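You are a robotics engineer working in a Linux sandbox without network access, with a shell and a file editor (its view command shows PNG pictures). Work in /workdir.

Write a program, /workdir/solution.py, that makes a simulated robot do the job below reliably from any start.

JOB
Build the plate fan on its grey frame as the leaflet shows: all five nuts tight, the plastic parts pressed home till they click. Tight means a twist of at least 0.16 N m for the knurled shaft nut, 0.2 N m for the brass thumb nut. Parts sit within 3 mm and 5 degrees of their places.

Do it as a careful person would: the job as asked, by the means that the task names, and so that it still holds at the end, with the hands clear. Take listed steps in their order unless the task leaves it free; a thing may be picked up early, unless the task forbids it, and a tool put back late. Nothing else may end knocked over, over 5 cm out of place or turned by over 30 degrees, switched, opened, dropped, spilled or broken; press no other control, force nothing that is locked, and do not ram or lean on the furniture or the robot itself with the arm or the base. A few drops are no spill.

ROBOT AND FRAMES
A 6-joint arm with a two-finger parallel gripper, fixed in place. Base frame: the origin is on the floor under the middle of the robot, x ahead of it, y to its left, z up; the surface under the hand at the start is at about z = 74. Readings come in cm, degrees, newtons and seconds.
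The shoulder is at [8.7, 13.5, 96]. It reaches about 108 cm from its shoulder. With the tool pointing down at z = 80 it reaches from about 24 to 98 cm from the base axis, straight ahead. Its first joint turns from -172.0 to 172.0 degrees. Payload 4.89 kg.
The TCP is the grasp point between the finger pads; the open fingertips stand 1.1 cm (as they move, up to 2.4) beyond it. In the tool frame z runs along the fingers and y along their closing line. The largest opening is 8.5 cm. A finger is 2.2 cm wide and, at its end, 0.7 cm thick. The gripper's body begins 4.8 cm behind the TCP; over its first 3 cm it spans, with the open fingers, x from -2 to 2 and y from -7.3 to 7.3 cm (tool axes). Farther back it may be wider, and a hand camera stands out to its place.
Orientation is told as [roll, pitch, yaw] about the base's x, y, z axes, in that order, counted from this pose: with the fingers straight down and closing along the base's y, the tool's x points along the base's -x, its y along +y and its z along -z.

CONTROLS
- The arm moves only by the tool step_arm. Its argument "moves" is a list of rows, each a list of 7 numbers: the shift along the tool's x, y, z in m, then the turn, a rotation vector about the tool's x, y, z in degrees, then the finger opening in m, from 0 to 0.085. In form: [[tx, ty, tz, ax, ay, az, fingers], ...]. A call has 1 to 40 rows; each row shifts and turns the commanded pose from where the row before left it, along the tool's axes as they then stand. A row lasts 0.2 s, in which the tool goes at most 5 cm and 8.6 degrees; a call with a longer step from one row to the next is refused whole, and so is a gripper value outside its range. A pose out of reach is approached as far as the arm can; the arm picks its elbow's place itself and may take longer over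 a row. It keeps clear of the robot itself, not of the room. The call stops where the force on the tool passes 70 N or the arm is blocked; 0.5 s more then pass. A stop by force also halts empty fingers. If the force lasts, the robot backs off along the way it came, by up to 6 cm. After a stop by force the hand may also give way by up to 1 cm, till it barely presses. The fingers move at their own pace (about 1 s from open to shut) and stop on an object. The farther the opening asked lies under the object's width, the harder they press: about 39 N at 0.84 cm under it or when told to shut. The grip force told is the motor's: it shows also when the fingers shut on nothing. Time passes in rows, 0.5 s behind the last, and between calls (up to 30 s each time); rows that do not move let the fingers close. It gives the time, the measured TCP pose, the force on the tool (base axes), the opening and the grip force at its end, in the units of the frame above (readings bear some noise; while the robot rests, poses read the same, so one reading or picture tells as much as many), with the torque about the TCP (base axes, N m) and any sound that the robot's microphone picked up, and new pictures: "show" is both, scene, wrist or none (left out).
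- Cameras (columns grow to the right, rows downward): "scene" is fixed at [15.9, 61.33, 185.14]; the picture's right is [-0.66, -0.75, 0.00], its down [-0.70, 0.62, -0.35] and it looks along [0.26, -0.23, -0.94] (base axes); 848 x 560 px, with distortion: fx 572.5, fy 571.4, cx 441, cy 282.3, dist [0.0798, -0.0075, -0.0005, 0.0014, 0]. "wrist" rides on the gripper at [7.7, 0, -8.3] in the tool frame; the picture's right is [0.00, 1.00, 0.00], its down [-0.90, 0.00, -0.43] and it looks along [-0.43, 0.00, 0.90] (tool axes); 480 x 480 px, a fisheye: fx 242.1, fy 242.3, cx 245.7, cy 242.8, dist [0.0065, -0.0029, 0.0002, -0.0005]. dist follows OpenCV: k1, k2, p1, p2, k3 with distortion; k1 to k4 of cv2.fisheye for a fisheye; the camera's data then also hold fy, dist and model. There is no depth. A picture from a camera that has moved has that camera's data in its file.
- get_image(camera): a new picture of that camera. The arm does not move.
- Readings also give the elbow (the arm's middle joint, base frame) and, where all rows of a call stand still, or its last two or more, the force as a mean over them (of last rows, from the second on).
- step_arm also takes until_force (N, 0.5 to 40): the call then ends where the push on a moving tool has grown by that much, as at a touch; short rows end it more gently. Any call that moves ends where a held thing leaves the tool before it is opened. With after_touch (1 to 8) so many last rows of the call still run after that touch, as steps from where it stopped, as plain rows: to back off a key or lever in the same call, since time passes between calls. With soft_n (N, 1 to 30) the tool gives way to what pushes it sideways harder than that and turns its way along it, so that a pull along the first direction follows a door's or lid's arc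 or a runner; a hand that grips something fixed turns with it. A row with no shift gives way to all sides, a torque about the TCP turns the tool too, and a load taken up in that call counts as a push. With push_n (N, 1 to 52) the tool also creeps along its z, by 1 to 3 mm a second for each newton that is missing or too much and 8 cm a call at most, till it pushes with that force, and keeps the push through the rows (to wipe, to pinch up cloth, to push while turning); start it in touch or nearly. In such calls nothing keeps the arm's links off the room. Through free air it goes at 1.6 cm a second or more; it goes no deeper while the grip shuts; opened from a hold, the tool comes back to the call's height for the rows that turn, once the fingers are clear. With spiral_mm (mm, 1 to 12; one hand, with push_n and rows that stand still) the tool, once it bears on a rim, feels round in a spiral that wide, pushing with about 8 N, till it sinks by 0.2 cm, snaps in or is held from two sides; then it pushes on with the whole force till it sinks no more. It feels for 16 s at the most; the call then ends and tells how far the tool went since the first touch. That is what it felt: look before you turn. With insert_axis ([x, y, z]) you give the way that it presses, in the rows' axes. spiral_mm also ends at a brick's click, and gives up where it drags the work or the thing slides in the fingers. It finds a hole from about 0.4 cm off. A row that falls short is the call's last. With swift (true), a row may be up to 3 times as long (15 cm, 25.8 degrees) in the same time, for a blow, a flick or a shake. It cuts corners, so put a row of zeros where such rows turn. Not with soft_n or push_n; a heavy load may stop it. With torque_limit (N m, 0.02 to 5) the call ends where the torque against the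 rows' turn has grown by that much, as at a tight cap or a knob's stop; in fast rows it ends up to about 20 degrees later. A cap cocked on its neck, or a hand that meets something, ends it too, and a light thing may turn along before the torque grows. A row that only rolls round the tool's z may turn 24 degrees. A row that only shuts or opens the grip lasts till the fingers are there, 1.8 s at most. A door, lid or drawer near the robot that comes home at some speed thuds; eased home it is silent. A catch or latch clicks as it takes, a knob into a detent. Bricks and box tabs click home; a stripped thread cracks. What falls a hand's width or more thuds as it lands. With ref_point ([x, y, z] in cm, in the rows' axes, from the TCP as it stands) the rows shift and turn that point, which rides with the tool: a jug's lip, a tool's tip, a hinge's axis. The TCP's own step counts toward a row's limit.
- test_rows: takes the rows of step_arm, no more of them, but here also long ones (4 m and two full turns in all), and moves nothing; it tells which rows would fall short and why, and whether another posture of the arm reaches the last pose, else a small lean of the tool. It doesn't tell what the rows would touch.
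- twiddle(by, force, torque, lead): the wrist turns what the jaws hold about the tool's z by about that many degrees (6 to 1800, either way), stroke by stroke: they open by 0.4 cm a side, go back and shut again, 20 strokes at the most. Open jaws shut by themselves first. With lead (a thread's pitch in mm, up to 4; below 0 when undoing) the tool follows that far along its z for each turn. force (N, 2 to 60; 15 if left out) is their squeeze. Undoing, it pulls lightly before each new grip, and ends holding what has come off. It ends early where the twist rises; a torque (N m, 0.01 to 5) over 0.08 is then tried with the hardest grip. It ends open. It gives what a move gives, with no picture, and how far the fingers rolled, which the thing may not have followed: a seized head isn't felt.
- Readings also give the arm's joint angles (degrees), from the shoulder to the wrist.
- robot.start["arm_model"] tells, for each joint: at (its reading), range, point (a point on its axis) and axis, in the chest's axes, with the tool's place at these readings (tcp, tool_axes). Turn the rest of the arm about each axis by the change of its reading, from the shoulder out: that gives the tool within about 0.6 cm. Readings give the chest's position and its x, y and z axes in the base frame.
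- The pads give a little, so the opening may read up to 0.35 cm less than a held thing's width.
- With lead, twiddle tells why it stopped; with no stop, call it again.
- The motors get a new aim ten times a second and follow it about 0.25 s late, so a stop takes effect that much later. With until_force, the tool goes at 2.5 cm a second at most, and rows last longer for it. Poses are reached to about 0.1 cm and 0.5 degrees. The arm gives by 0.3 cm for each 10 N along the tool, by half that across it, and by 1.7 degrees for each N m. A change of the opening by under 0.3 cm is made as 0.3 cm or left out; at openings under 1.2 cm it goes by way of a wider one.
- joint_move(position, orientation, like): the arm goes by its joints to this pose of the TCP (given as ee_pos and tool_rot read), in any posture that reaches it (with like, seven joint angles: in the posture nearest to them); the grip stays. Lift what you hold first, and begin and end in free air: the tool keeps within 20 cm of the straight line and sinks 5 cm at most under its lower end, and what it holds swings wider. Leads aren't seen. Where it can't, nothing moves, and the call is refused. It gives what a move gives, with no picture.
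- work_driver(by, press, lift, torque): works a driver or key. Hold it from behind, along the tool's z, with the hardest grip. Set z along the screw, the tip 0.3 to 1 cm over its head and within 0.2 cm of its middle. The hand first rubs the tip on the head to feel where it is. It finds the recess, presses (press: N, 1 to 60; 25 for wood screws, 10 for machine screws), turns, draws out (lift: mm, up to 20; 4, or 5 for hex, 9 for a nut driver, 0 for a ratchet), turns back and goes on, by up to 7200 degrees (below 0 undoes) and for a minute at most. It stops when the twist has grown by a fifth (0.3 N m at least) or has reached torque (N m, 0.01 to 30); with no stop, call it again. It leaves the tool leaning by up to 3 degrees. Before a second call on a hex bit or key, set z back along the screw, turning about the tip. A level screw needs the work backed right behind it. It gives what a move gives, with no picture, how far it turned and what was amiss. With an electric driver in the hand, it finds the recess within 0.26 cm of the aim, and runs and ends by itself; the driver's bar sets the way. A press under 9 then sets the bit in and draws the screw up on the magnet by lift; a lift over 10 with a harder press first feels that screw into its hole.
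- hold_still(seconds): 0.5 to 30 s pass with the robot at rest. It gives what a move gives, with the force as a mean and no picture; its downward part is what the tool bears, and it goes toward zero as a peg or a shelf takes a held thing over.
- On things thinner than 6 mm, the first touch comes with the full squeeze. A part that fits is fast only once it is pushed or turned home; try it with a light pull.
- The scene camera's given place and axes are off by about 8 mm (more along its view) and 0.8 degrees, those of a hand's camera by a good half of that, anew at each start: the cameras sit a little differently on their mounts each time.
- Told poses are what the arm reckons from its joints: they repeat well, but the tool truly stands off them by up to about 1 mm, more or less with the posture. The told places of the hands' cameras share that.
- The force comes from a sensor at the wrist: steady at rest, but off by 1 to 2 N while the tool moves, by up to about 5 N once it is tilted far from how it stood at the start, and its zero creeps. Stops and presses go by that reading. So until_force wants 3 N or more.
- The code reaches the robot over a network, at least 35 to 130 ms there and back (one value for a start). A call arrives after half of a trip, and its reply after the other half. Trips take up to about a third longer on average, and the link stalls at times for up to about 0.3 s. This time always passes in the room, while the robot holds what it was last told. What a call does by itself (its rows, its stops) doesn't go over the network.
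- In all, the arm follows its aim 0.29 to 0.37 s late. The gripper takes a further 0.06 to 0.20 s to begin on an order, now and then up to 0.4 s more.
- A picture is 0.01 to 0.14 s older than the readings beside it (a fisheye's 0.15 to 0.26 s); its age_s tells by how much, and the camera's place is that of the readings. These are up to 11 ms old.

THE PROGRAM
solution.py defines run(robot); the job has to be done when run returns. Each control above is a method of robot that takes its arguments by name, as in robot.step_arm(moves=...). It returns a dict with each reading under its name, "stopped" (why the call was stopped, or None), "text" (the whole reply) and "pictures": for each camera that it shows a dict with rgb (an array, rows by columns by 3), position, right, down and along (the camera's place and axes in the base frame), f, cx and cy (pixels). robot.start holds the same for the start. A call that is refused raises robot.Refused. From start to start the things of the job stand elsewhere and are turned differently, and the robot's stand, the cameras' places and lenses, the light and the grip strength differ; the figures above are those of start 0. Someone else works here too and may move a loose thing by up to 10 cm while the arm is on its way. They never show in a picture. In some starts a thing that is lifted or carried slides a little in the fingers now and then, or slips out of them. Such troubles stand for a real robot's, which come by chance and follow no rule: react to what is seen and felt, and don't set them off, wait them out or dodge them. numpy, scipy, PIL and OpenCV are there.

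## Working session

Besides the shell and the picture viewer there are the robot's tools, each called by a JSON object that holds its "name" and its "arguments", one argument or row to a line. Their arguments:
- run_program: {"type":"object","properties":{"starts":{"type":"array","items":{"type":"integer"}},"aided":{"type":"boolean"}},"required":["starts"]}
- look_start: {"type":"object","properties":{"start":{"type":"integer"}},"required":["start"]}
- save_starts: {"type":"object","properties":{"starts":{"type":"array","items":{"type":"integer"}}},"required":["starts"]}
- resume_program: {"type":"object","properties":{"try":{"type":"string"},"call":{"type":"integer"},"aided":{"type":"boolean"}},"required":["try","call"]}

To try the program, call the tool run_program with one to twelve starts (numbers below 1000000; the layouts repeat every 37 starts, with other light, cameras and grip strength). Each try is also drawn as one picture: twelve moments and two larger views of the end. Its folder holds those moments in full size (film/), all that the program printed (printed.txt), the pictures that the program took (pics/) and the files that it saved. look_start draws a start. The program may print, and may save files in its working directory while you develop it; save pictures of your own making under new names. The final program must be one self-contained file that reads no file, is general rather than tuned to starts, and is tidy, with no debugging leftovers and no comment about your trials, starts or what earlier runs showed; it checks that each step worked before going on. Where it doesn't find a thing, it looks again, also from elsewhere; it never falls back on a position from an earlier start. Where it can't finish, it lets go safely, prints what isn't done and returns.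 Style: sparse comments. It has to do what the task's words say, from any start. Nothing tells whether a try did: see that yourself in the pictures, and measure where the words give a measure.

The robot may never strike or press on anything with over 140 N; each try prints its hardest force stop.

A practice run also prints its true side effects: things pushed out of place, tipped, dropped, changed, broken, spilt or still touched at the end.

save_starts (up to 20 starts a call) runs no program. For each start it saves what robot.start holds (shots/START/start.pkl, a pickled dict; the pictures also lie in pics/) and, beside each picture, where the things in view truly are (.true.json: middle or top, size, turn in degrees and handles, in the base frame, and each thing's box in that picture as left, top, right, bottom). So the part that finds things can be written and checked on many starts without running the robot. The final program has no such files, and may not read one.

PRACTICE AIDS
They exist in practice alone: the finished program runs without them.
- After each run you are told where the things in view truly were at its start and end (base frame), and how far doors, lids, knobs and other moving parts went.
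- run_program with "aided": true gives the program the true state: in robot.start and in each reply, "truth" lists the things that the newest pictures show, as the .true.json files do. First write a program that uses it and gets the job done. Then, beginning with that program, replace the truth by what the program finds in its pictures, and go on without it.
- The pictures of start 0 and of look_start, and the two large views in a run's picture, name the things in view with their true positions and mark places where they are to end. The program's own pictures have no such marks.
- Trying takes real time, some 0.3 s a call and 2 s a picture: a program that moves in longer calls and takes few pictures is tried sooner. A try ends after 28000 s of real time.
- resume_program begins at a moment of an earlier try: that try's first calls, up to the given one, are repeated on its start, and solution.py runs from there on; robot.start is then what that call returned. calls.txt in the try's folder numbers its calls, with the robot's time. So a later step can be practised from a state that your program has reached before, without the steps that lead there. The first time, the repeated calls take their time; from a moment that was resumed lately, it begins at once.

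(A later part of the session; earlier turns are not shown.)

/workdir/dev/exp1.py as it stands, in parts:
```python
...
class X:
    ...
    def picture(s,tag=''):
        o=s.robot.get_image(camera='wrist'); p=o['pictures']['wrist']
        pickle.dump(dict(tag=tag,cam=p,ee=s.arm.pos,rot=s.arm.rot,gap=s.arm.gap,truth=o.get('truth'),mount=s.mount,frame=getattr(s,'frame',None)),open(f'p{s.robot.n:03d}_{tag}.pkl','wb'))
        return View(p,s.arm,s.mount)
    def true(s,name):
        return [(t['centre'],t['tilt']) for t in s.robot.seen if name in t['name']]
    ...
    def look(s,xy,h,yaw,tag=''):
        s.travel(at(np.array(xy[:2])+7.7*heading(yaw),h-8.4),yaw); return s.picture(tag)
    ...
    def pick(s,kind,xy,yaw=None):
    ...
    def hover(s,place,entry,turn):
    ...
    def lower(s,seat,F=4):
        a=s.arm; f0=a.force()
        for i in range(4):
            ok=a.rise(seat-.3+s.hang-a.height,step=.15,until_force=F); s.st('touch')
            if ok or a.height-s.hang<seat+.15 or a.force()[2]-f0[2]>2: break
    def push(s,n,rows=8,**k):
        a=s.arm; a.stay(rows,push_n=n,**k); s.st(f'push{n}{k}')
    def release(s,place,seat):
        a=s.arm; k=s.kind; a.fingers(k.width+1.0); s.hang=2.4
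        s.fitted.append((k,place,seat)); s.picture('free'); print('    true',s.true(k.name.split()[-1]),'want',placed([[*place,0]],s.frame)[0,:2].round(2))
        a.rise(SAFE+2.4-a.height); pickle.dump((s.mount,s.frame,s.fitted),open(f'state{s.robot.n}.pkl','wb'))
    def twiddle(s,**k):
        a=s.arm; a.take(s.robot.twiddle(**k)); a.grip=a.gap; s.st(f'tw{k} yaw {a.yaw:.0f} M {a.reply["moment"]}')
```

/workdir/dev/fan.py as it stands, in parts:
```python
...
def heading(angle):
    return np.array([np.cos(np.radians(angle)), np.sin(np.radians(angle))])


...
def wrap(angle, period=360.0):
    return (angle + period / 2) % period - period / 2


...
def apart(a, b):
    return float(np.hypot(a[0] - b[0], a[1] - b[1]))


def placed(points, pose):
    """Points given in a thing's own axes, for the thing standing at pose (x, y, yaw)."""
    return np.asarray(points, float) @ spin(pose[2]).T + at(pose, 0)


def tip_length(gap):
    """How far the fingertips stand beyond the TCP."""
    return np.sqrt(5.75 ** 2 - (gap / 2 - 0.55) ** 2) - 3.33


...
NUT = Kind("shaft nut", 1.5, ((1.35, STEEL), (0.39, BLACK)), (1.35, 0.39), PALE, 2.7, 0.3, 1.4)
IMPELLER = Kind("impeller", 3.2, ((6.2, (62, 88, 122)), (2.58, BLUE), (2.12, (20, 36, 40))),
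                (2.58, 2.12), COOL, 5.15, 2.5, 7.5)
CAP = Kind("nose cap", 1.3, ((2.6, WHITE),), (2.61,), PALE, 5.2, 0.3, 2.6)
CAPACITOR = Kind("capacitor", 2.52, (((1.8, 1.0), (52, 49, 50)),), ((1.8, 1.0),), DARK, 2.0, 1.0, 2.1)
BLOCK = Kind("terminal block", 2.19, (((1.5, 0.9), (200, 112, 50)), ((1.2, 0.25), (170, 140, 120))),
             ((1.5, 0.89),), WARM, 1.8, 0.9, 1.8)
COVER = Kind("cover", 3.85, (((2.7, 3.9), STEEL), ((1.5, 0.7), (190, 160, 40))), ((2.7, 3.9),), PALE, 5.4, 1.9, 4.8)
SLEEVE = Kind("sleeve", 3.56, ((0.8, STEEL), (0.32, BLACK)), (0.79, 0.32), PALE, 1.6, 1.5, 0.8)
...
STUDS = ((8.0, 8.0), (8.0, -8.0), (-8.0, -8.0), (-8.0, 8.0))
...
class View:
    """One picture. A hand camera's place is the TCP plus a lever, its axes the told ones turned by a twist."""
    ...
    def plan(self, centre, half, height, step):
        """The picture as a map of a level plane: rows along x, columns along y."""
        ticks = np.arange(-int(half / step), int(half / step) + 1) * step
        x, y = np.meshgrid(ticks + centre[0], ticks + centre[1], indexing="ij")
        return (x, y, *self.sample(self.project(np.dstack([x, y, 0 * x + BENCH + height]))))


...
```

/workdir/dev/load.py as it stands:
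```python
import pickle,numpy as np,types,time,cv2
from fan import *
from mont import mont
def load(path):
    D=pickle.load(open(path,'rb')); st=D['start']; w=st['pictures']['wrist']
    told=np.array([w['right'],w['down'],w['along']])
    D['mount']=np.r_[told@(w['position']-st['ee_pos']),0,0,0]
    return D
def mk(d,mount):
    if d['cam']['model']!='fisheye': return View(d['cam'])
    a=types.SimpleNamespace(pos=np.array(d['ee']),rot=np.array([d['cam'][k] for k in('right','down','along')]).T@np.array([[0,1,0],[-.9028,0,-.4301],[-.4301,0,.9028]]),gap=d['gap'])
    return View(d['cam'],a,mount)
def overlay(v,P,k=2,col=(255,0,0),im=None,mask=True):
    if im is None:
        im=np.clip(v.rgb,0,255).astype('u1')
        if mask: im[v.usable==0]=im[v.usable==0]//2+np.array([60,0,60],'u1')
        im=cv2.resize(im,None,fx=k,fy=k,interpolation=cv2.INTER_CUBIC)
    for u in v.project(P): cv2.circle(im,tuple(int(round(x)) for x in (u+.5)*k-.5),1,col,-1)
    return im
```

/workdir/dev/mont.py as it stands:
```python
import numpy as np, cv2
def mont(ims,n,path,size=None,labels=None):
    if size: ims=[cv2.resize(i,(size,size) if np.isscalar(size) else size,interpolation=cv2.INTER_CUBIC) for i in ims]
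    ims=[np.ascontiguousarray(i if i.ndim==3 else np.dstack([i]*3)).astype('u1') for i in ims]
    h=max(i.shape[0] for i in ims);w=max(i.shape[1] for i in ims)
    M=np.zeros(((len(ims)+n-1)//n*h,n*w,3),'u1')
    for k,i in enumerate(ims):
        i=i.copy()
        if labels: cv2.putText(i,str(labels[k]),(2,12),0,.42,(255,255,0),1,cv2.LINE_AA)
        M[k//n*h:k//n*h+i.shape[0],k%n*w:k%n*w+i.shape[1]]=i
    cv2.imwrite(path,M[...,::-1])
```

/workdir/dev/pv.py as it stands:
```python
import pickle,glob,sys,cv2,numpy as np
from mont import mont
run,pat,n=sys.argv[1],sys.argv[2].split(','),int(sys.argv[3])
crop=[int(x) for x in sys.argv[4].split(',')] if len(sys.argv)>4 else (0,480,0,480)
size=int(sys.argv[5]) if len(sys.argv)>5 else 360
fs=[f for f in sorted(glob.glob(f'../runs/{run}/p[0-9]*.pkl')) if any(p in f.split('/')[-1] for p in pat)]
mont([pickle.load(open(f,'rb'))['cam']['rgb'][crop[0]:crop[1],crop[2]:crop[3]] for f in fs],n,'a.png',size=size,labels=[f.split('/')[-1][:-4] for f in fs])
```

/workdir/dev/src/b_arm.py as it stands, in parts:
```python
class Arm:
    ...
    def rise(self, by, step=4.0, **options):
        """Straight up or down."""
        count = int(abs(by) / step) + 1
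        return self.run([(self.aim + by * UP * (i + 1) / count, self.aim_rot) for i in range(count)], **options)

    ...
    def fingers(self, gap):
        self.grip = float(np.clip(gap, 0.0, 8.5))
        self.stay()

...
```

View /workdir/dev/a.png

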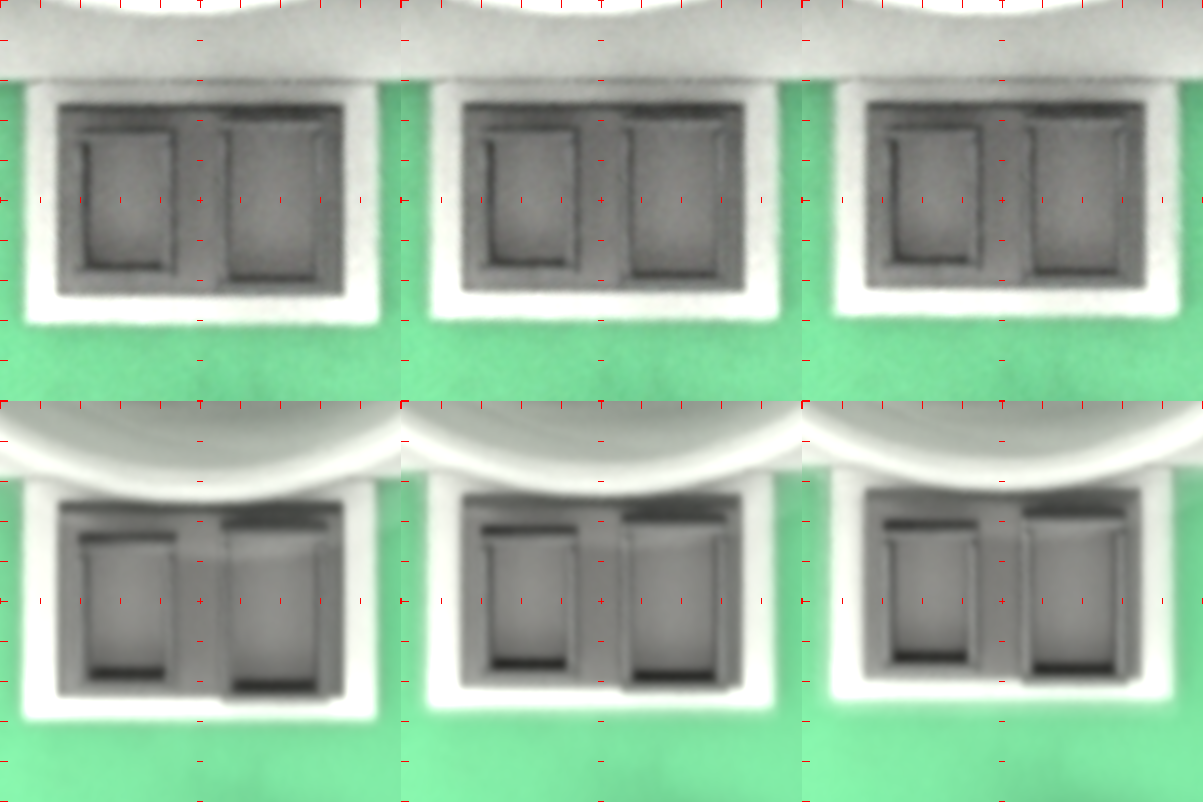

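```bash
cd /workdir; wc -l runs/011_start0/calls.txt; sed -n '275,279p' runs/011_start0/calls.txt; cat >> dev/exp1.py <<'E'
    def press(s,gap,top):
        a=s.arm; h=top+tip_length(gap)
        a.fingers(s.kind.width+1); a.rise(h+.8-a.height); a.fingers(gap); s.hang=tip_length(gap)
        a.rise(-1.5,step=.15,until_force=4); s.st('tiptouch')
        for n in (10,14,18,22,26,30,35):
            s.push(n,rows=5)
            if 'snap' in a.reply['text']: print(list(a.reply)); break
        a.rise(1.5)
    def fit(s,kind,xy,place,entry,seat,turn,press=None,yaw=None):
        s.pick(kind,xy,yaw); s.hover(place,entry,turn); s.lower(seat)
        if press is not None:
            for n in (6,10,14):
                s.push(n,rows=5)
                if 'snap' in s.arm.reply['text']: break
            else: s.press(press,s.arm.height-s.hang+{'nose cap':2.0}.get(kind.name,kind.top))
        else: s.push(5,rows=3)
        s.release(place,seat)
E
cat > solution.py <<'E'
import sys,pickle
sys.path.insert(0,'/workdir/dev')
def run(robot):
    from exp1 import X,NUT,IMPELLER,CAP,CAPACITOR,BLOCK,COVER,SLEEVE,STUDS,np,wrap,at,tip_length
    st=pickle.load(open('/workdir/runs/010_start0/state236.pkl','rb'))
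    x=X(robot,st); a=x.arm; a.grip=4.15; x.kind=IMPELLER
    x.press(4.5,3.65+3.2); x.release((0,0),3.45)
    x.fit(CAP,(65,-6.7),(0,0),8.0,6.6,90,0)
    x.fit(CAPACITOR,(34.3,30.1),(13,1.82),1.3,.5,180,0)
    x.fit(BLOCK,(38.1,10.9),(13,-1.8),1.3,.5,180,0)
    x.fit(COVER,(51.3,-5.2),(13,0),3.4,.3,90,0)
    for xy,st in zip(((35.6,57.8),(34.1,44),(31.2,48.3),(39.3,64.8)),STUDS):
        x.fit(SLEEVE,xy,st,11.0,5.5,np.degrees(np.arctan2(st[1],st[0]))+(0 if st[1]>0 else 0))
E
```

```text
325 runs/011_start0/calls.txt
275 634.8 s step_arm
276 635.9 s hold_still
277 638.3 s step_arm
278 640.6 s step_arm
279 642.9 s step_arm
```

{"name": "resume_program", "arguments": {
  "try": "011_start0",
  "call": 277,
  "aided": true
}}

```text
start 0: the program ran to its end; ended at 1152 s after 317 calls; force stops 0; side effects: none; picture: runs/012_start0/film.png
truly, at the start (base frame, cm): plate fan frame middle [52.4, 38.9, 79.5], turned -90.0 degrees; small stator middle [67.8, 27.6, 75.2], turned 156.0 degrees; sealed bearing middle [32.4, 67.3, 74.5], turned 96.0 degrees; sealed bearing middle [35.0, 18.6, 74.5], turned -179.0 degrees; brass spacer middle [41.5, 57.7, 74.6], turned 90.0 degrees; small rotor middle [40.8, 3.7, 76.9], turned -118.0 degrees; guard sleeve middle [35.6, 57.8, 75.8], turned 22.0 degrees; guard sleeve middle [34.1, 44.0, 75.8], turned 156.0 degrees; guard sleeve middle [31.2, 48.3, 75.8], turned 102.0 degrees; guard sleeve middle [39.3, 64.8, 75.8], turned 145.0 degrees; small wire guard middle [59.5, 66.3, 76.5], turned -1.0 degrees; knurled shaft nut middle [35.9, 23.8, 74.8], turned 87.0 degrees; blue impeller middle [57.3, 14.1, 75.6], turned -88.0 degrees; white nose cap middle [65.0, -6.7, 75.0], turned 142.0 degrees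; terminal block middle [38.1, 10.9, 75.1], turned -179.0 degrees; small capacitor middle [34.3, 30.1, 75.3], turned 166.0 degrees
truly, at the end (base frame, cm): plate fan frame middle [52.4, 38.8, 79.5], turned -90.0 degrees; small rotor middle [52.4, 41.9, 77.8], turned -101.0 degrees; guard sleeve middle [60.5, 33.9, 81.4], turned -75.0 degrees; guard sleeve middle [44.4, 33.8, 81.4], turned -21.0 degrees; guard sleeve middle [44.3, 49.9, 81.4], turned -170.0 degrees; guard sleeve middle [60.4, 50.0, 81.4], turned 138.0 degrees; small wire guard middle [59.5, 66.3, 76.5], turned -1.0 degrees; blue impeller middle [52.4, 41.8, 79.1], turned -89.0 degrees; white nose cap middle [52.4, 41.9, 81.7], turned 162.0 degrees; small capacitor middle [58.3, 28.8, 75.3], turned -90.0 degrees; terminal cover middle [52.5, 28.9, 76.4], turned -89.0 degrees; brass thumb nut middle [34.3, 81.6, 74.8], turned 15.0 degrees; brass thumb nut middle [32.9, 35.2, 74.8], turned 105.0 degrees; brass thumb nut middle [56.0, 83.1, 74.8], turned -113.0 degrees; brass thumb nut middle [43.4, 90.8, 74.8], turned -9.0 degrees; plate fan leaflet middle [85.8, 44.8, 87.3], turned -97.0 degrees
ot 4.3 F [-2.8  1.  17.4] gap 0.0 []
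    push22{} foot 4.21 F [-4.9  0.  21.2] gap 0.0 ['heard: snap']
['stopped', 'text', 'time', 'ee_pos', 'tool_rot', 'contact_force', 'mean force', 'moment', 'finger_gap', 'grasp_force', 'joint angles', 'elbow', "joints allow a turn about the tool's z of", 'chest position', 'chest axes', 'heard', 'truth', 'pictures']
    true [([52.5, 28.9, 76.4], 0)] want [52.47 28.91]
sleeve over [35.64 57.71  0.  ] 1.0 | d [-0.02  0.06  0.  ] 1.00 [-0.03  0.08  0.  ] 0.79 [0.03 0.01 0.  ] 0.80 gap 1.6 True h 0.05
   inhand [-0.06 -0.01] [0.001 0.003] 0.0 0.77 27
   inhand [-0.06 -0.01] [0.012 0.027] 0.0 0.69 24
   frame d [ 0.002 -0.005 -0.107] 0.93 320
    touch foot 5.59 F [-0.5  1.2  0.5] gap 1.55 []
    push5{} foot 5.59 F [-1.3  0.6  4.5] gap 1.55 []
    true [([60.5, 33.9, 81.4], 0), ([34.1, 44.0, 75.8], 0), ([31.2, 48.3, 75.8], 0), ([39.3, 64.8, 75.8], 0)] want [60.42 33.95]
sleeve over [34.08 43.98  0.  ] 1.0 | d [ 0.   -0.02  0.  ] 0.98 [ 0.01 -0.01  0.  ] 0.86 [-0.02  0.01  0.  ] 0.88 gap 1.6 True h -0.02
   inhand [-0.04  0.01] [-0.    -0.002] 0.0 0.85 28
   inhand [-0.04  0.01] [0.024 0.045] 0.0 0.53 18
   frame d [ 0.001 -0.031  0.023] 0.93 316
    touch foot 5.59 F [-0.8  1.2  0.8] gap 1.6 []
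    push5{} foot 5.59 F [-1.5  0.7  4.6] gap 1.6 []
    true [([60.5, 33.9, 81.4], 0), ([44.4, 33.8, 81.4], 0), ([31.2, 48.3, 75.8], 0), ([39.3, 64.8, 75.8], 0)] want [44.42 33.83]
sleeve over [31.21 48.22  0.  ] 1.0 | d [-0.03 -0.    0.  ] 0.98 [-0.03  0.02  0.  ] 0.84 [-0.01 -0.    0.  ] 0.82 gap 1.55 True h 0.03
   inhand [0.01 0.01] [0.001 0.   ] 0.0 0.82 28
   inhand [0.01 0.01] [ 0.007 -0.022] 0.0 0.71 24
   frame d [-0.008  0.017 -0.059] 0.93 335
    touch foot 5.58 F [-1.3  0.6  1.3] gap 1.55 []
    push5{} foot 5.58 F [-1.8  0.   4.5] gap 1.55 []
    true [([60.5, 33.9, 81.4], 0), ([44.4, 33.8, 81.4], 0), ([44.3, 49.9, 81.4], 0), ([39.3, 64.8, 75.8], 0)] want [44.33 49.85]
sleeve over [39.36 64.74  0.  ] 1.0 | d [-0.04 -0.04  0.  ] 0.94 [-0.07  0.    0.  ] 0.77 [-0.05  0.03  0.  ] 0.79 gap 1.6 True h -0.02
   inhand [0.06 0.02] [-0.002  0.002] 0.0 0.88 30
   inhand [0.06 0.02] [-0.003 -0.003] 0.0 0.79 27
   frame d [ 0.014 -0.001  0.071] 0.92 324
    touch foot 10.86 F [-0.7  1.2  0.4] gap 1.6 []
    touch foot 5.58 F [-0.6  1.1  0.4] gap 1.6 []
    push5{} foot 5.58 F [-3.   1.5  5.1] gap 1.6 []
    true [([60.5, 33.9, 81.4], 0), ([44.4, 33.8, 81.4], 0), ([44.3, 49.9, 81.4], 0), ([60.4, 50.0, 81.4], 0)] want [60.33 49.94]
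```

```bash
cd /workdir/runs/012_start0; head -n -42 printed.txt | cut -c1-190 | uniq | head -70; ls state*
```

```text
    tiptouch foot 6.8 F [-0.8  1.1  1.6] gap 4.56 []
    push10{} foot 6.76 F [-2.3  0.4  8.8] gap 4.6 []
    push14{} foot 6.76 F [-2.6  0.2 13.5] gap 4.6 []
    push18{} foot 6.75 F [-2.5  0.3 16.8] gap 4.6 []
    push22{} foot 6.63 F [-3.5  0.1 20. ] gap 4.64 ['heard: snap']
['stopped', 'text', 'time', 'ee_pos', 'tool_rot', 'contact_force', 'mean force', 'moment', 'finger_gap', 'grasp_force', 'joint angles', 'elbow', "joints allow a turn about the tool's z of", 
    true [([52.4, 41.8, 79.1], 0)] want [52.34 41.97]
nose cap over [64.99 -6.73  0.  ] 1.0 | d [ 0.02 -0.    0.  ] 0.73 [0.01 0.02 0.  ] 0.61 [0.04 0.06 0.  ] 0.48 gap 5.21 True h 0.01
   inhand [0.   0.02] [0.004 0.001] 0.0 0.48 16
   inhand [0.   0.02] [ 0.012 -0.001] 0.0 0.61 20
   frame d [ 0.03  -0.06  -0.049] 0.92 283
    touch foot 6.87 F [-0.9  0.3  1.6] gap 5.21 []
    touch foot 6.87 F [-1.   0.8  1.1] gap 5.21 []
    touch foot 6.87 F [-1.3  0.8  1.3] gap 5.21 []
    touch foot 6.87 F [-1.1  0.5  1.4] gap 5.21 []
    push6{} foot 6.85 F [-1.2  0.6  4.6] gap 5.21 []
    push10{} foot 6.84 F [-2.2 -0.2  8.9] gap 5.21 []
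    push14{} foot 6.74 F [-3.  -0.2 12.4] gap 5.21 ['heard: snap']
    true [([52.4, 41.9, 81.7], 0), ([34.3, 30.1, 75.3], 0)] want [52.37 41.91]
capacitor over [ 34.33  30.09 165.78] 0.98 | d [-0.01 -0.01  0.25] 0.71 [ 0.05 -0.03  0.01] 0.71 [1.23 3.77 0.77] 0.00 gap 1.99 True h 0.04
   inhand [0.25 3.93] [0. 0.] 0.0 0.0 0
   frame d [-0.009  0.04  -0.117] 0.87 34
    touch foot 0.21 F [-0.4  0.6  0.5] gap 1.99 []
    push6{} foot -0.02 F [-0.8  0.4  4.5] gap 1.99 []
    push10{} foot -0.03 F [-1.8  0.1  9.2] gap 1.99 []
    push14{} foot -0.03 F [-1.6 -1.2 12.8] gap 1.99 []
    tiptouch foot 2.53 F [-0.5  0.4  0.7] gap 0.0 []
    push10{} foot 2.52 F [-2.7 -0.4  9. ] gap 0.0 []
    push14{} foot 2.52 F [-4.  -0.8 13. ] gap 0.0 []
    push18{} foot 2.52 F [-5.2 -1.2 17.5] gap 0.0 []
    push22{} foot 2.52 F [-6.3 -1.6 22. ] gap 0.0 []
    push26{} foot 2.52 F [-7.3 -1.8 25.9] gap 0.0 []
    push30{} foot 2.51 F [-8.1 -2.1 28.8] gap 0.0 []
    push35{} foot 2.51 F [-9.5 -2.5 34.4] gap 0.0 []
    true [([58.3, 28.8, 75.3], 0)] want [54.26 28.92]
terminal block over [38.05 10.9   0.56] 1.0 | d [-0.01  0.   -0.18] 0.95 [-0.06  0.02 -0.16] 0.61 [-0.02 -0.02 -0.2 ] 0.93 gap 1.81 True h 0.0
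   inhand [-0.03 -0.07] [-0.002 -0.077] 0.68 0.79 11
   inhand [-0.03 -0.07] [-0.002  0.712] -0.3 0.7 14
   frame d [ 0.04  -0.005 -0.178] 0.85 35
    touch foot 1.28 F [ 0.8  0.1 -0.3] gap 1.81 []
    touch foot 1.27 F [ 0.4  0.8 -0.2] gap 1.81 []
    touch foot 1.0 F [-0.8  0.6  0.7] gap 1.81 []
    touch foot 1.0 F [-0.5  1.2  1.2] gap 1.81 []
    push6{} foot 0.99 F [-0.2 -0.4  4.5] gap 1.81 []
    push10{} foot 0.99 F [-1.8  0.5  9.3] gap 1.81 []
    push14{} foot 0.98 F [-1.5  0.9 12.7] gap 1.81 []
    tiptouch foot 3.17 F [-0.5  1.   1.8] gap 0.0 []
    push10{} foot 3.16 F [-2.   0.5  8.2] gap 0.0 []
    push14{} foot 3.15 F [-2.9  0.1 13. ] gap 0.0 []
    push18{} foot 3.13 F [-2.7  1.1 17.4] gap 0.0 []
    push22{} foot 3.04 F [-5.2 -0.4 20.6] gap 0.0 ['heard: snap']
['stopped', 'text', 'time', 'ee_pos', 'tool_rot', 'contact_force', 'mean force', 'moment', 'finger_gap', 'grasp_force', 'joint angles', 'elbow', "joints allow a turn about the tool's z of", 
    true [([50.7, 28.9, 76.0], 0)] want [50.64 28.9 ]
cover over [51.23 -5.2  45.56] 1.0 | d [ 0.05 -0.06 -0.21] 0.89 [ 0.09 -0.11 -0.29] 0.77 [ 0.04 -0.13 -1.45] 0.77 gap 5.44 True h 0.06
   inhand [ 0.14 -0.06] [-0.003 -0.012] 0.09 0.74 23
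   inhand [ 0.14 -0.06] [-0.045  0.074] 1.23 0.77 23
   frame d [ 0.006 -0.001  0.068] 0.67 94
    touch foot 0.51 F [0.  1.1 1.7] gap 5.44 []
state12.pkl
state140.pkl
state188.pkl
state220.pkl
state250.pkl
state280.pkl
state317.pkl
state55.pkl
state94.pkl
```

```bash
cd /workdir/dev; python3 pv.py 012_start0 shut,pre,free 6 90,410,85,405 250; tail -3 ../runs/012_start0/calls.txt
```

```text
592 1150.4 s step_arm
593 1150.5 s get_image
594 1151.7 s step_arm
```

View /workdir/dev/a.png

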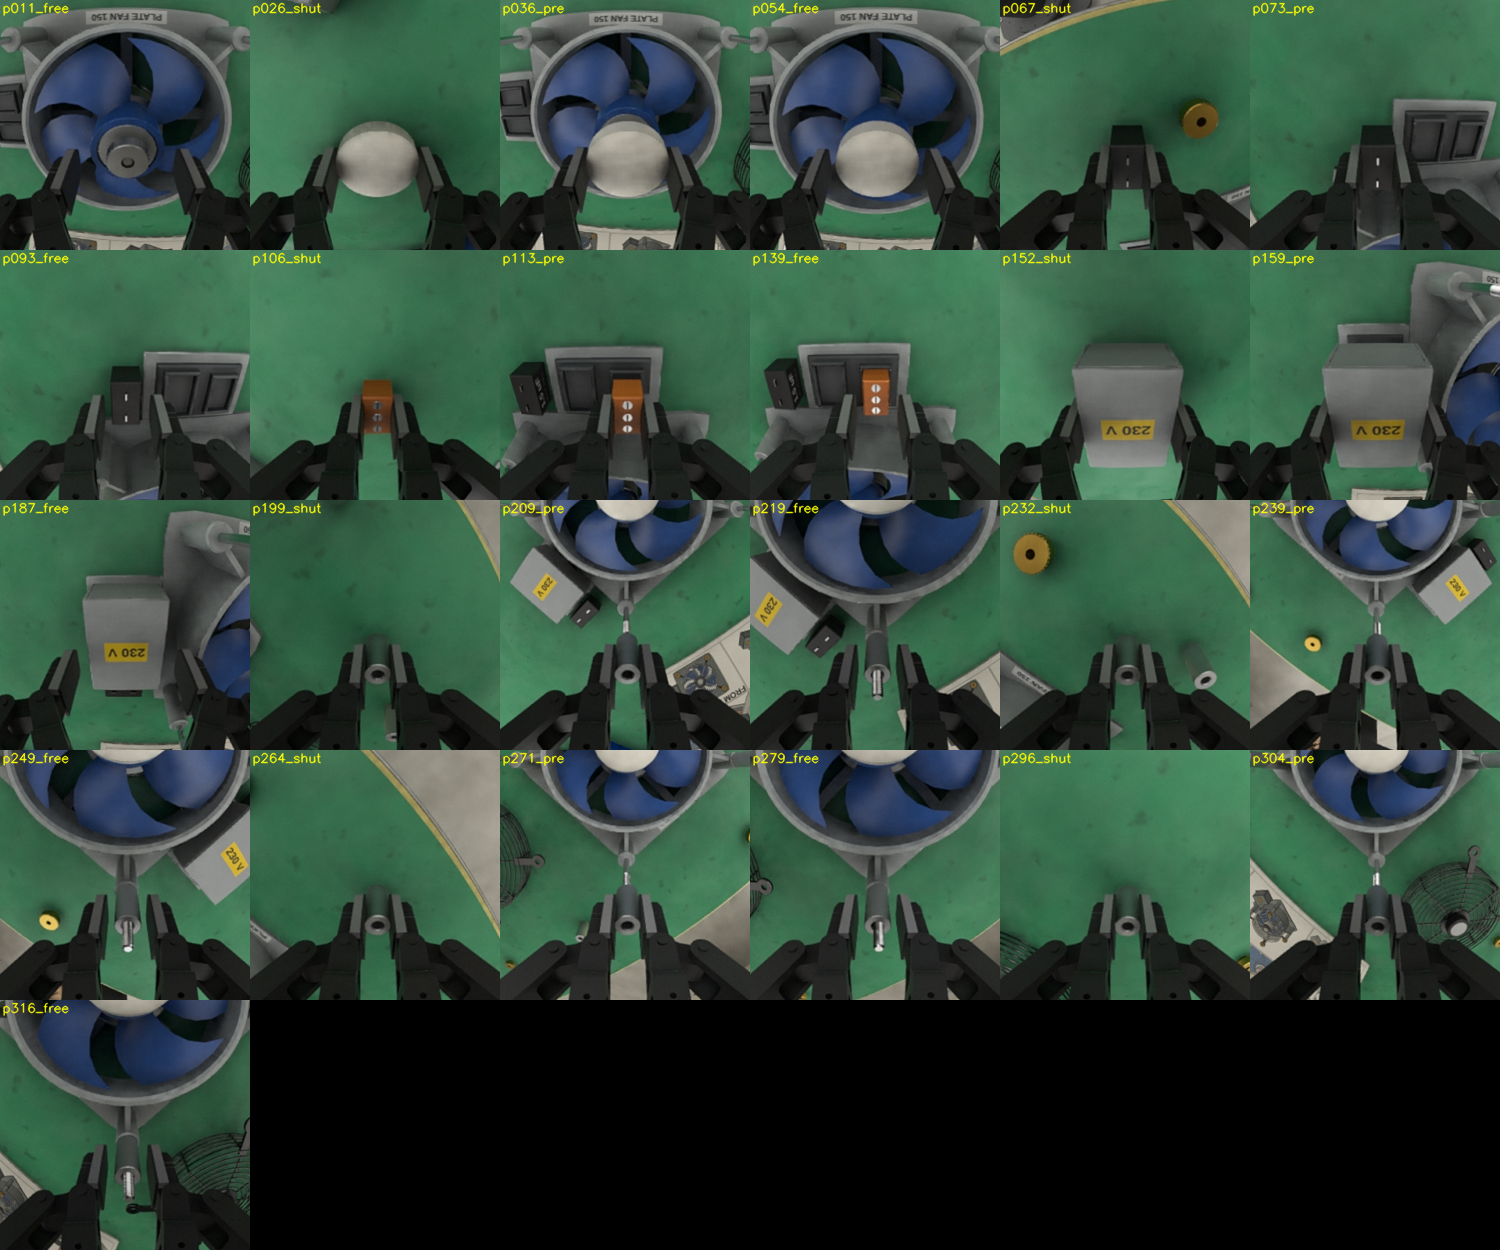

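```bash
cd /workdir; cat > solution.py <<'E'
import sys,pickle
sys.path.insert(0,'/workdir/dev')
def run(robot):
    from exp1 import X,GUARD,THUMB,STUDS,np,wrap,at,tip_length
    st=pickle.load(open('/workdir/runs/012_start0/state317.pkl','rb'))
    x=X(robot,st); a=x.arm
    x.pick(GUARD,(59.5,66.3),-1.0); print('dyaw',wrap(x.dyaw,90))
    x.hover((0,0),11-3.3,90-wrap(x.dyaw,90)); x.lower(5.6); x.push(5,rows=3); x.release((0,0),5.9)
    for xy,st in zip(((34.3,81.6),(32.9,35.2),(56,83.1),(43.4,90.8)),STUDS):
        x.pick(THUMB,xy); x.hover(st,11.0,np.degrees(np.arctan2(st[1],st[0]))); x.lower(9.3); x.push(4,rows=3)
        for i in range(3):
            x.twiddle(by=1800,lead=1.0,torque=.28); x.picture('tw'); print([t for t in x.true('thumb') if t[0][2]>80],x.true('guard')[-1:])
            if 'rose' in a.reply['text']: break
        x.release(st,9.5)
    x.look(x.frame,30,0,'end')
E
```

```text
(no output)
```

{"name": "resume_program", "arguments": {
  "try": "012_start0",
  "call": 594,
  "aided": true
}}

```text
start 0: the program crashed; ended at 1822 s after 234 calls; force stops 0; side effects: none; picture: runs/013_start0/film.png
truly, at the start (base frame, cm): plate fan frame middle [52.4, 38.9, 79.5], turned -90.0 degrees; small stator middle [67.8, 27.6, 75.2], turned 156.0 degrees; sealed bearing middle [32.4, 67.3, 74.5], turned 96.0 degrees; sealed bearing middle [35.0, 18.6, 74.5], turned -179.0 degrees; brass spacer middle [41.5, 57.7, 74.6], turned 90.0 degrees; small rotor middle [40.8, 3.7, 76.9], turned -118.0 degrees; guard sleeve middle [35.6, 57.8, 75.8], turned 22.0 degrees; guard sleeve middle [34.1, 44.0, 75.8], turned 156.0 degrees; guard sleeve middle [31.2, 48.3, 75.8], turned 102.0 degrees; guard sleeve middle [39.3, 64.8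, 75.8], turned 145.0 degrees; small wire guard middle [59.5, 66.3, 76.5], turned -1.0 degrees; knurled shaft nut middle [35.9, 23.8, 74.8], turned 87.0 degrees; blue impeller middle [57.3, 14.1, 75.6], turned -88.0 degrees; white nose cap middle [65.0, -6.7, 75.0], turned 142.0 degrees; terminal block middle [38.1, 10.9, 75.1], turned -179.0 degrees; small capacitor middle [34.3, 30.1, 75.3], turned 166.0 degrees
truly, at the end (base frame, cm): plate fan frame middle [52.4, 38.8, 79.5], turned -90.0 degrees; guard sleeve middle [60.5, 33.9, 81.4], turned -75.0 degrees; guard sleeve middle [44.3, 49.9, 81.4], turned -171.0 degrees; small wire guard middle [52.4, 41.9, 82.5], turned 1.0 degrees; blue impeller middle [52.4, 41.8, 79.1], turned -89.0 degrees; small capacitor middle [58.3, 28.8, 75.3], turned -90.0 degrees; terminal cover middle [52.4, 28.9, 76.4], turned -90.0 degrees; brass thumb nut middle [60.4, 33.9, 84.3], turned -111.0 degrees; brass thumb nut middle [56.0, 83.1, 74.8], turned -113.0 degrees; brass thumb nut middle [43.4, 90.8, 74.8], turned -9.0 degrees
orque': 0.28} yaw -5 M [-0.03, -0.1, 0.03] foot 9.79 F [-0.3  0.7  0.2] gap 3.59 ['fingers rolled: 399.0', 'strokes: 7', 'stopped: the twist at the wrist rose to the torque asked for']
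[([60.4, 33.9, 84.3], 0), ([44.4, 33.9, 84.3], 0)] [([52.4, 41.9, 82.5], 0)]
    true [([52.4, 41.9, 81.2], 0), ([60.4, 33.9, 84.3], 0), ([44.4, 33.9, 84.3], 0), ([56.0, 83.1, 74.8], 0)] want [44.43 33.84]
moved
moved
moved
thumb nut over [56.   83.01  0.  ] 0.84 | d [-0.03 -0.04  0.  ] 1.00 [-0.06 -0.06  0.  ] 1.00 [-0.06 -0.06  0.  ] 0.00 gap 1.41 True h 0.05
   inhand [3.51 2.67] [0. 0.] 0.0 0.0 0
   inhand [3.51 2.67] [0. 0.] 0.0 0.0 0
   frame d [0. 0. 0.] 0.0 0
    touch foot 9.42 F [-0.6  1.2  1. ] gap 1.41 []
    push4{} foot 9.42 F [-1.3  1.   3.8] gap 1.41 []
    tw{'by': 1800, 'lead': 1.0, 'torque': 0.28} yaw 126 M [-0.13, -0.01, 0.02] foot 9.4 F [0.2 1.  0.7] gap 0.0 ['fingers rolled: 9.0', 'strokes: 1', 'stopped: the grip shut on nothing']
[([60.4, 33.9, 84.3], 0), ([44.4, 33.9, 84.3], 0)] [([52.4, 41.9, 82.5], 0)]
    tw{'by': 1800, 'lead': 1.0, 'torque': 0.28} yaw 126 M [-0.11, -0.02, 0.02] foot 9.4 F [0.2 1.  0.7] gap 0.0 ['fingers rolled: 0.0', 'strokes: 0', 'stopped: the jaws are shut, and hold nothing']
[([60.4, 33.9, 84.3], 0), ([44.4, 33.9, 84.3], 0)] [([52.4, 41.9, 82.5], 0)]
    tw{'by': 1800, 'lead': 1.0, 'torque': 0.28} yaw 126 M [-0.1, 0.0, 0.02] foot 9.4 F [0.3 1.  0.7] gap 0.0 ['fingers rolled: 0.0', 'strokes: 0', 'stopped: the jaws are shut, and hold nothing']
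[([60.4, 33.9, 84.3], 0), ([44.4, 33.9, 84.3], 0)] [([52.4, 41.9, 82.5], 0)]
    true [([52.4, 41.9, 81.2], 0), ([60.4, 33.9, 84.3], 0), ([44.4, 33.9, 84.3], 0), ([56.0, 83.1, 74.8], 0)] want [44.33 49.84]
Traceback (most recent call last):
  File "solution.py", line 10, in run
    x.pick(THUMB,xy); x.hover(st,11.0,np.degrees(np.arctan2(st[1],st[0]))); x.lower(9.3); x.push(4,rows=3)
    ~~~~~~^^^^^^^^^^
  File "/workdir/dev/exp1.py", line 34, in pick
    v=s.look(xy,24,o,'over'); c=min([c for c in match(v,kind,xy,13,.1) if c[0]>.8] or match(v,kind,xy,13,.1)[:1],key=lambda c:apart(c[1:3],xy))
                                ~~~^^^^^^^^^^^^^^^^^^^^^^^^^^^^^^^^^^^^^^^^^^^^^^^^^^^^^^^^^^^^^^^^^^^^^^^^^^^^^^^^^^^^^^^^^^^^^^^^^^^^^^^^^^^^
ValueError: min() iterable argument is empty
```

```bash
cd /workdir/runs/013_start0; head -n 22 printed.txt | cut -c1-230 | uniq
```

```text
guard over [59.45 66.25 -0.94] 0.71 | d [ 0.01  0.03 -0.18] 0.67 [ 0.01  0.03 -0.16] 0.66 [ 0.01  0.07 -0.14] 0.68 gap 3.59 True h -0.0
   inhand [0.08 0.01] [ 0.006 -0.001] -0.01 0.64 49
dyaw -0.07995997847358893
   inhand [0.08 0.01] [0.017 0.005] -0.04 0.72 55
   frame d [-0.038  0.035 -0.033] 0.83 30
    touch foot 6.04 F [-0.6  0.8  0.7] gap 3.59 []
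    touch foot 6.04 F [-0.2  0.9  0.7] gap 3.59 []
    touch foot 6.03 F [-0.4  1.   0.6] gap 3.59 []
    touch foot 6.03 F [-0.8  1.3  0.9] gap 3.59 []
    push5{} foot 6.03 F [-1.1  0.5  3. ] gap 3.59 []
    true [([60.5, 33.9, 81.4], 0), ([44.4, 33.8, 81.4], 0), ([44.3, 49.9, 81.4], 0), ([60.4, 50.0, 81.4], 0), ([52.4, 41.9, 82.5], 0)] want [52.38 41.89]
thumb nut over [34.27 81.62  0.  ] 1.0 | d [-0.01 -0.04  0.  ] 0.78 [ 0.   -0.02  0.  ] 0.80 [-0.   -0.02  0.  ] 0.83 gap 2.44 True h 0.05
   inhand [-0.04  0.  ] [ 0.003 -0.001] 0.0 0.83 34
   inhand [-0.04  0.  ] [0.01  0.002] 0.0 0.8 33
   frame d [-0.036 -0.026  0.111] 0.53 16
    touch foot 10.22 F [-0.7  0.8  1.7] gap 2.44 []
    touch foot 10.22 F [-0.3  0.8  1.9] gap 2.44 []
    touch foot 10.22 F [-0.2  0.9  1.8] gap 2.44 []
    touch foot 10.22 F [0.  1.  1.8] gap 2.44 []
    push4{} foot 10.22 F [-0.6  0.7  3.5] gap 2.44 []
    tw{'by': 1800, 'lead': 1.0, 'torque': 0.28} yaw -134 M [-0.08, -0.14, 0.02] foot 9.96 F [-0.7  0.8  0.3] gap 3.59 ['fingers rolled: 990.0', 'strokes: 7']
[([60.4, 33.9, 84.7], 0)] [([52.4, 41.9, 82.5], 0)]
```

```bash
cd /workdir/runs/013_start0; grep -E "tw\{|^\[|touch" printed.txt | uniq | head -16 | cut -c1-230; grep -E " twid " log.txt | head -5 | cut -c1-330;  grep -B1 twiddle calls.txt | sed -n '1,60p' | tr '\n' ';' | cut -c1-700; cd ../../dev; python3 pv.py 013_start0 p00,p01,p02,p03,p04,p05,p06 5 0,480,0,480 300
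```

```text
    touch foot 6.04 F [-0.6  0.8  0.7] gap 3.59 []
    touch foot 6.04 F [-0.2  0.9  0.7] gap 3.59 []
    touch foot 6.03 F [-0.4  1.   0.6] gap 3.59 []
    touch foot 6.03 F [-0.8  1.3  0.9] gap 3.59 []
    touch foot 10.22 F [-0.7  0.8  1.7] gap 2.44 []
    touch foot 10.22 F [-0.3  0.8  1.9] gap 2.44 []
    touch foot 10.22 F [-0.2  0.9  1.8] gap 2.44 []
    touch foot 10.22 F [0.  1.  1.8] gap 2.44 []
    tw{'by': 1800, 'lead': 1.0, 'torque': 0.28} yaw -134 M [-0.08, -0.14, 0.02] foot 9.96 F [-0.7  0.8  0.3] gap 3.59 ['fingers rolled: 990.0', 'strokes: 7']
[([60.4, 33.9, 84.7], 0)] [([52.4, 41.9, 82.5], 0)]
    tw{'by': 1800, 'lead': 1.0, 'torque': 0.28} yaw -134 M [-0.02, -0.04, 0.04] foot 9.81 F [-0.   0.5 -0.2] gap 3.59 ['fingers rolled: 900.0', 'strokes: 6']
[([60.4, 33.9, 84.4], 0)] [([52.4, 41.9, 82.5], 0)]
    tw{'by': 1800, 'lead': 1.0, 'torque': 0.28} yaw 30 M [-0.04, -0.17, 0.03] foot 9.78 F [-0.7  0.6  0.1] gap 3.57 ['fingers rolled: 285.0', 'strokes: 5', 'stopped: the twist at the wrist rose to the torque asked for']
[([60.4, 33.9, 84.3], 0)] [([52.4, 41.9, 82.5], 0)]
    touch foot 10.16 F [-0.7  0.3  0.6] gap 2.44 []
    touch foot 10.17 F [-0.4  0.3  0.3] gap 2.44 []
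85 twid  {'by': 1800, 'lead': 1.0, 'torque': 0.28} p[60.43, 33.93, 12.69] r[-0.1, -0.6, -134.4] F[-0.7, 0.8, 0.3] M[-0.08, -0.14, 0.02] g3.59/0.1 | fingers rolled: 990.0 | strokes: 7
87 twid  {'by': 1800, 'lead': 1.0, 'torque': 0.28} p[60.44, 33.9, 12.54] r[-0.9, -0.2, -134.3] F[-0.0, 0.5, -0.2] M[-0.02, -0.04, 0.04] g3.59/0.1 | fingers rolled: 900.0 | strokes: 6
89 twid  {'by': 1800, 'lead': 1.0, 'torque': 0.28} p[60.43, 33.91, 12.51] r[0.7, -0.2, 30.3] F[-0.7, 0.6, 0.1] M[-0.04, -0.17, 0.03] g3.57/0.0 | fingers rolled: 285.0 | strokes: 5 | stopped: the twist at the wrist rose to the torque asked for
130 twid  {'by': 1800, 'lead': 1.0, 'torque': 0.28} p[44.39, 33.79, 12.7] r[-0.3, -0.9, -124.7] F[-0.6, 0.6, 0.7] M[-0.03, -0.13, 0.05] g3.72/0.1 | fingers rolled: 890.0 | strokes: 6
132 twid  {'by': 1800, 'lead': 1.0, 'torque': 0.28} p[44.44, 33.86, 12.49] r[-0.7, -0.7, -124.9] F[0.0, 0.9, -0.3] M[-0.08, -0.04, 0.03] g3.67/0.0 | fingers rolled: 900.0 | strokes: 6
227 380.6 s step_arm;228 433.4 s twiddle;229 433.5 s get_image;230 488.1 s twiddle;231 488.2 s get_image;232 549.2 s twiddle;--;241 562.0 s step_arm;242 574.3 s twiddle;243 574.4 s get_image;244 587.3 s twiddle;--;678 1268.6 s step_arm;679 1332.2 s twiddle;680 1332.3 s get_image;681 1393.7 s twiddle;682 1393.8 s get_image;683 1438.9 s twiddle;--;723 1494.4 s step_arm;724 1557.5 s twiddle;725 1557.6 s get_image;726 1621.7 s twiddle;727 1621.8 s get_image;728 1686.4 s twiddle;--;813 1790.9 s step_arm;814 1807.6 s twiddle;815 1807.7 s get_image;816 1810.0 s twiddle;817 1810.1 s get_image;818 1812.3 s twiddle;
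```

View /workdir/dev/a.png

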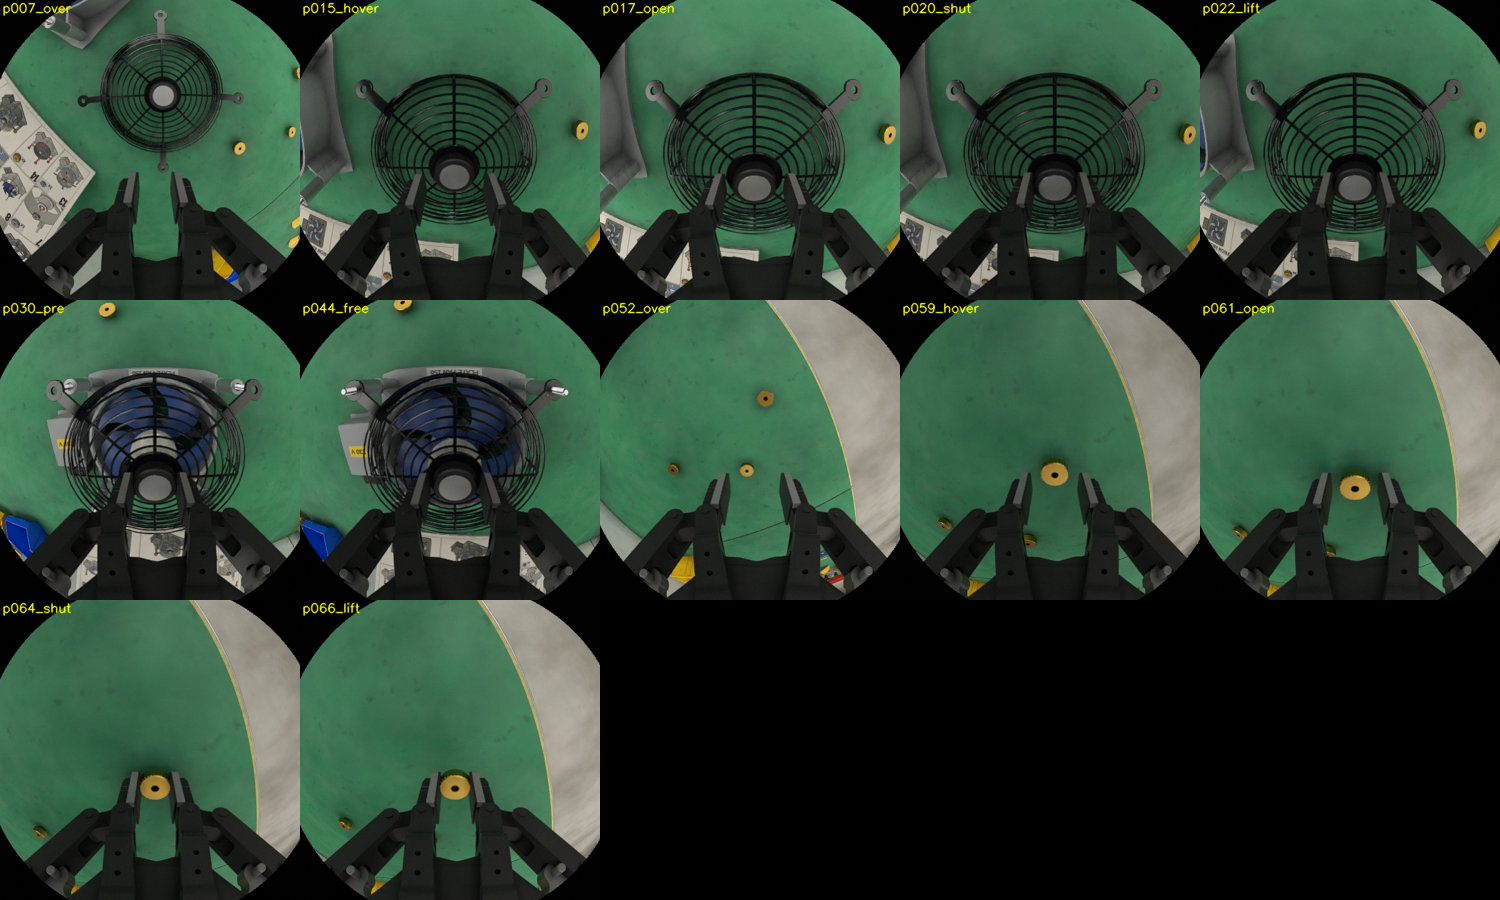

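```bash
cd /workdir/dev; python3 - <<'E'
from load import *
import json,glob
ims=[]
for s in range(12):
    T=[]
    for f in glob.glob(f'../shots/{s}/pics/*.true.json'):
        j=json.load(open(f)); T+=j if isinstance(j,list) else j['things']
    st=pickle.load(open(f'../shots/{s}/start.pkl','rb'))
    f=[t for t in T if 'frame' in t['name']][0]; p=np.r_[np.array(f['centre'][:2])-3.1*heading(f['yaw']),f['yaw']]
    r=[apart(q,(6,0)) for q in placed(np.c_[STUDS,np.zeros(4)],p)]
    R=sorted((round(apart(t['centre'],(6,0))),t['name'].split()[-1]) for t in T if 'frame' not in t['name'])
    print(s,p.round(),'shaft',round(apart(p,(6,0))),'studs',round(min(r)),round(max(r)),'box',round(apart(placed([[13,0,0]],p)[0],(6,0))),R[0],R[-2:],'maxd',round(max(apart(t['centre'],p) for t in T)))
    v=View(st['pictures']['scene']); x,y,rgb,seen=v.plan((55,0),100,0,.55); im=(np.clip(rgb,0,255)*seen[...,None]).astype('u1')[::-1,::-1].copy()
    cv2.circle(im,(181,int(181+49/.55)),int(89/.55),(255,0,0),1); ims.append(im[40:330])
mont(ims,4,'a.png',labels=range(12))
E
```

```text
0 [ 52.  42. -90.] shaft 63 studs 51 74 box 55 (34, 'bearing') [(85, 'guard'), (85, 'guard')] maxd 50
1 [ 60.  36. -86.] shaft 64 studs 54 75 box 59 (37, 'stator') [(97, 'sleeve'), (97, 'sleeve')] maxd 52
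2 [ 55.  34. -89.] shaft 60 studs 49 71 box 54 (27, 'spacer') [(79, 'guard'), (79, 'guard')] maxd 44
3 [ 56.  40. -96.] shaft 64 studs 53 76 box 56 (33, 'stator') [(92, 'sleeve'), (92, 'sleeve')] maxd 50
4 [60. 41. 90.] shaft 68 studs 57 79 box 77 (32, 'stator') [(92, 'sleeve'), (92, 'sleeve')] maxd 52
5 [ 52.  42. -91.] shaft 62 studs 51 73 box 54 (30, 'cap') [(93, 'guard'), (93, 'guard')] maxd 47
6 [  64.  -20. -142.] shaft 62 studs 51 73 box 56 (38, 'bearing') [(86, 'guard'), (86, 'guard')] maxd 52
7 [ 49.  59. -45.] shaft 73 studs 64 82 box 72 (54, 'sleeve') [(93, 'guard'), (93, 'guard')] maxd 46
8 [58. 32. -1.] shaft 61 studs 51 73 box 73 (37, 'cap') [(98, 'sleeve'), (98, 'sleeve')] maxd 45
9 [ 71.  56. -91.] shaft 86 studs 75 97 box 78 (44, 'nut') [(101, 'guard'), (101, 'guard')] maxd 47
10 [48. 37.  2.] shaft 56 studs 45 68 box 67 (33, 'rotor') [(93, 'sleeve'), (93, 'sleeve')] maxd 52
11 [ 51.  52. -90.] shaft 69 studs 57 80 box 60 (30, 'block') [(92, 'guard'), (92, 'guard')] maxd 43
```

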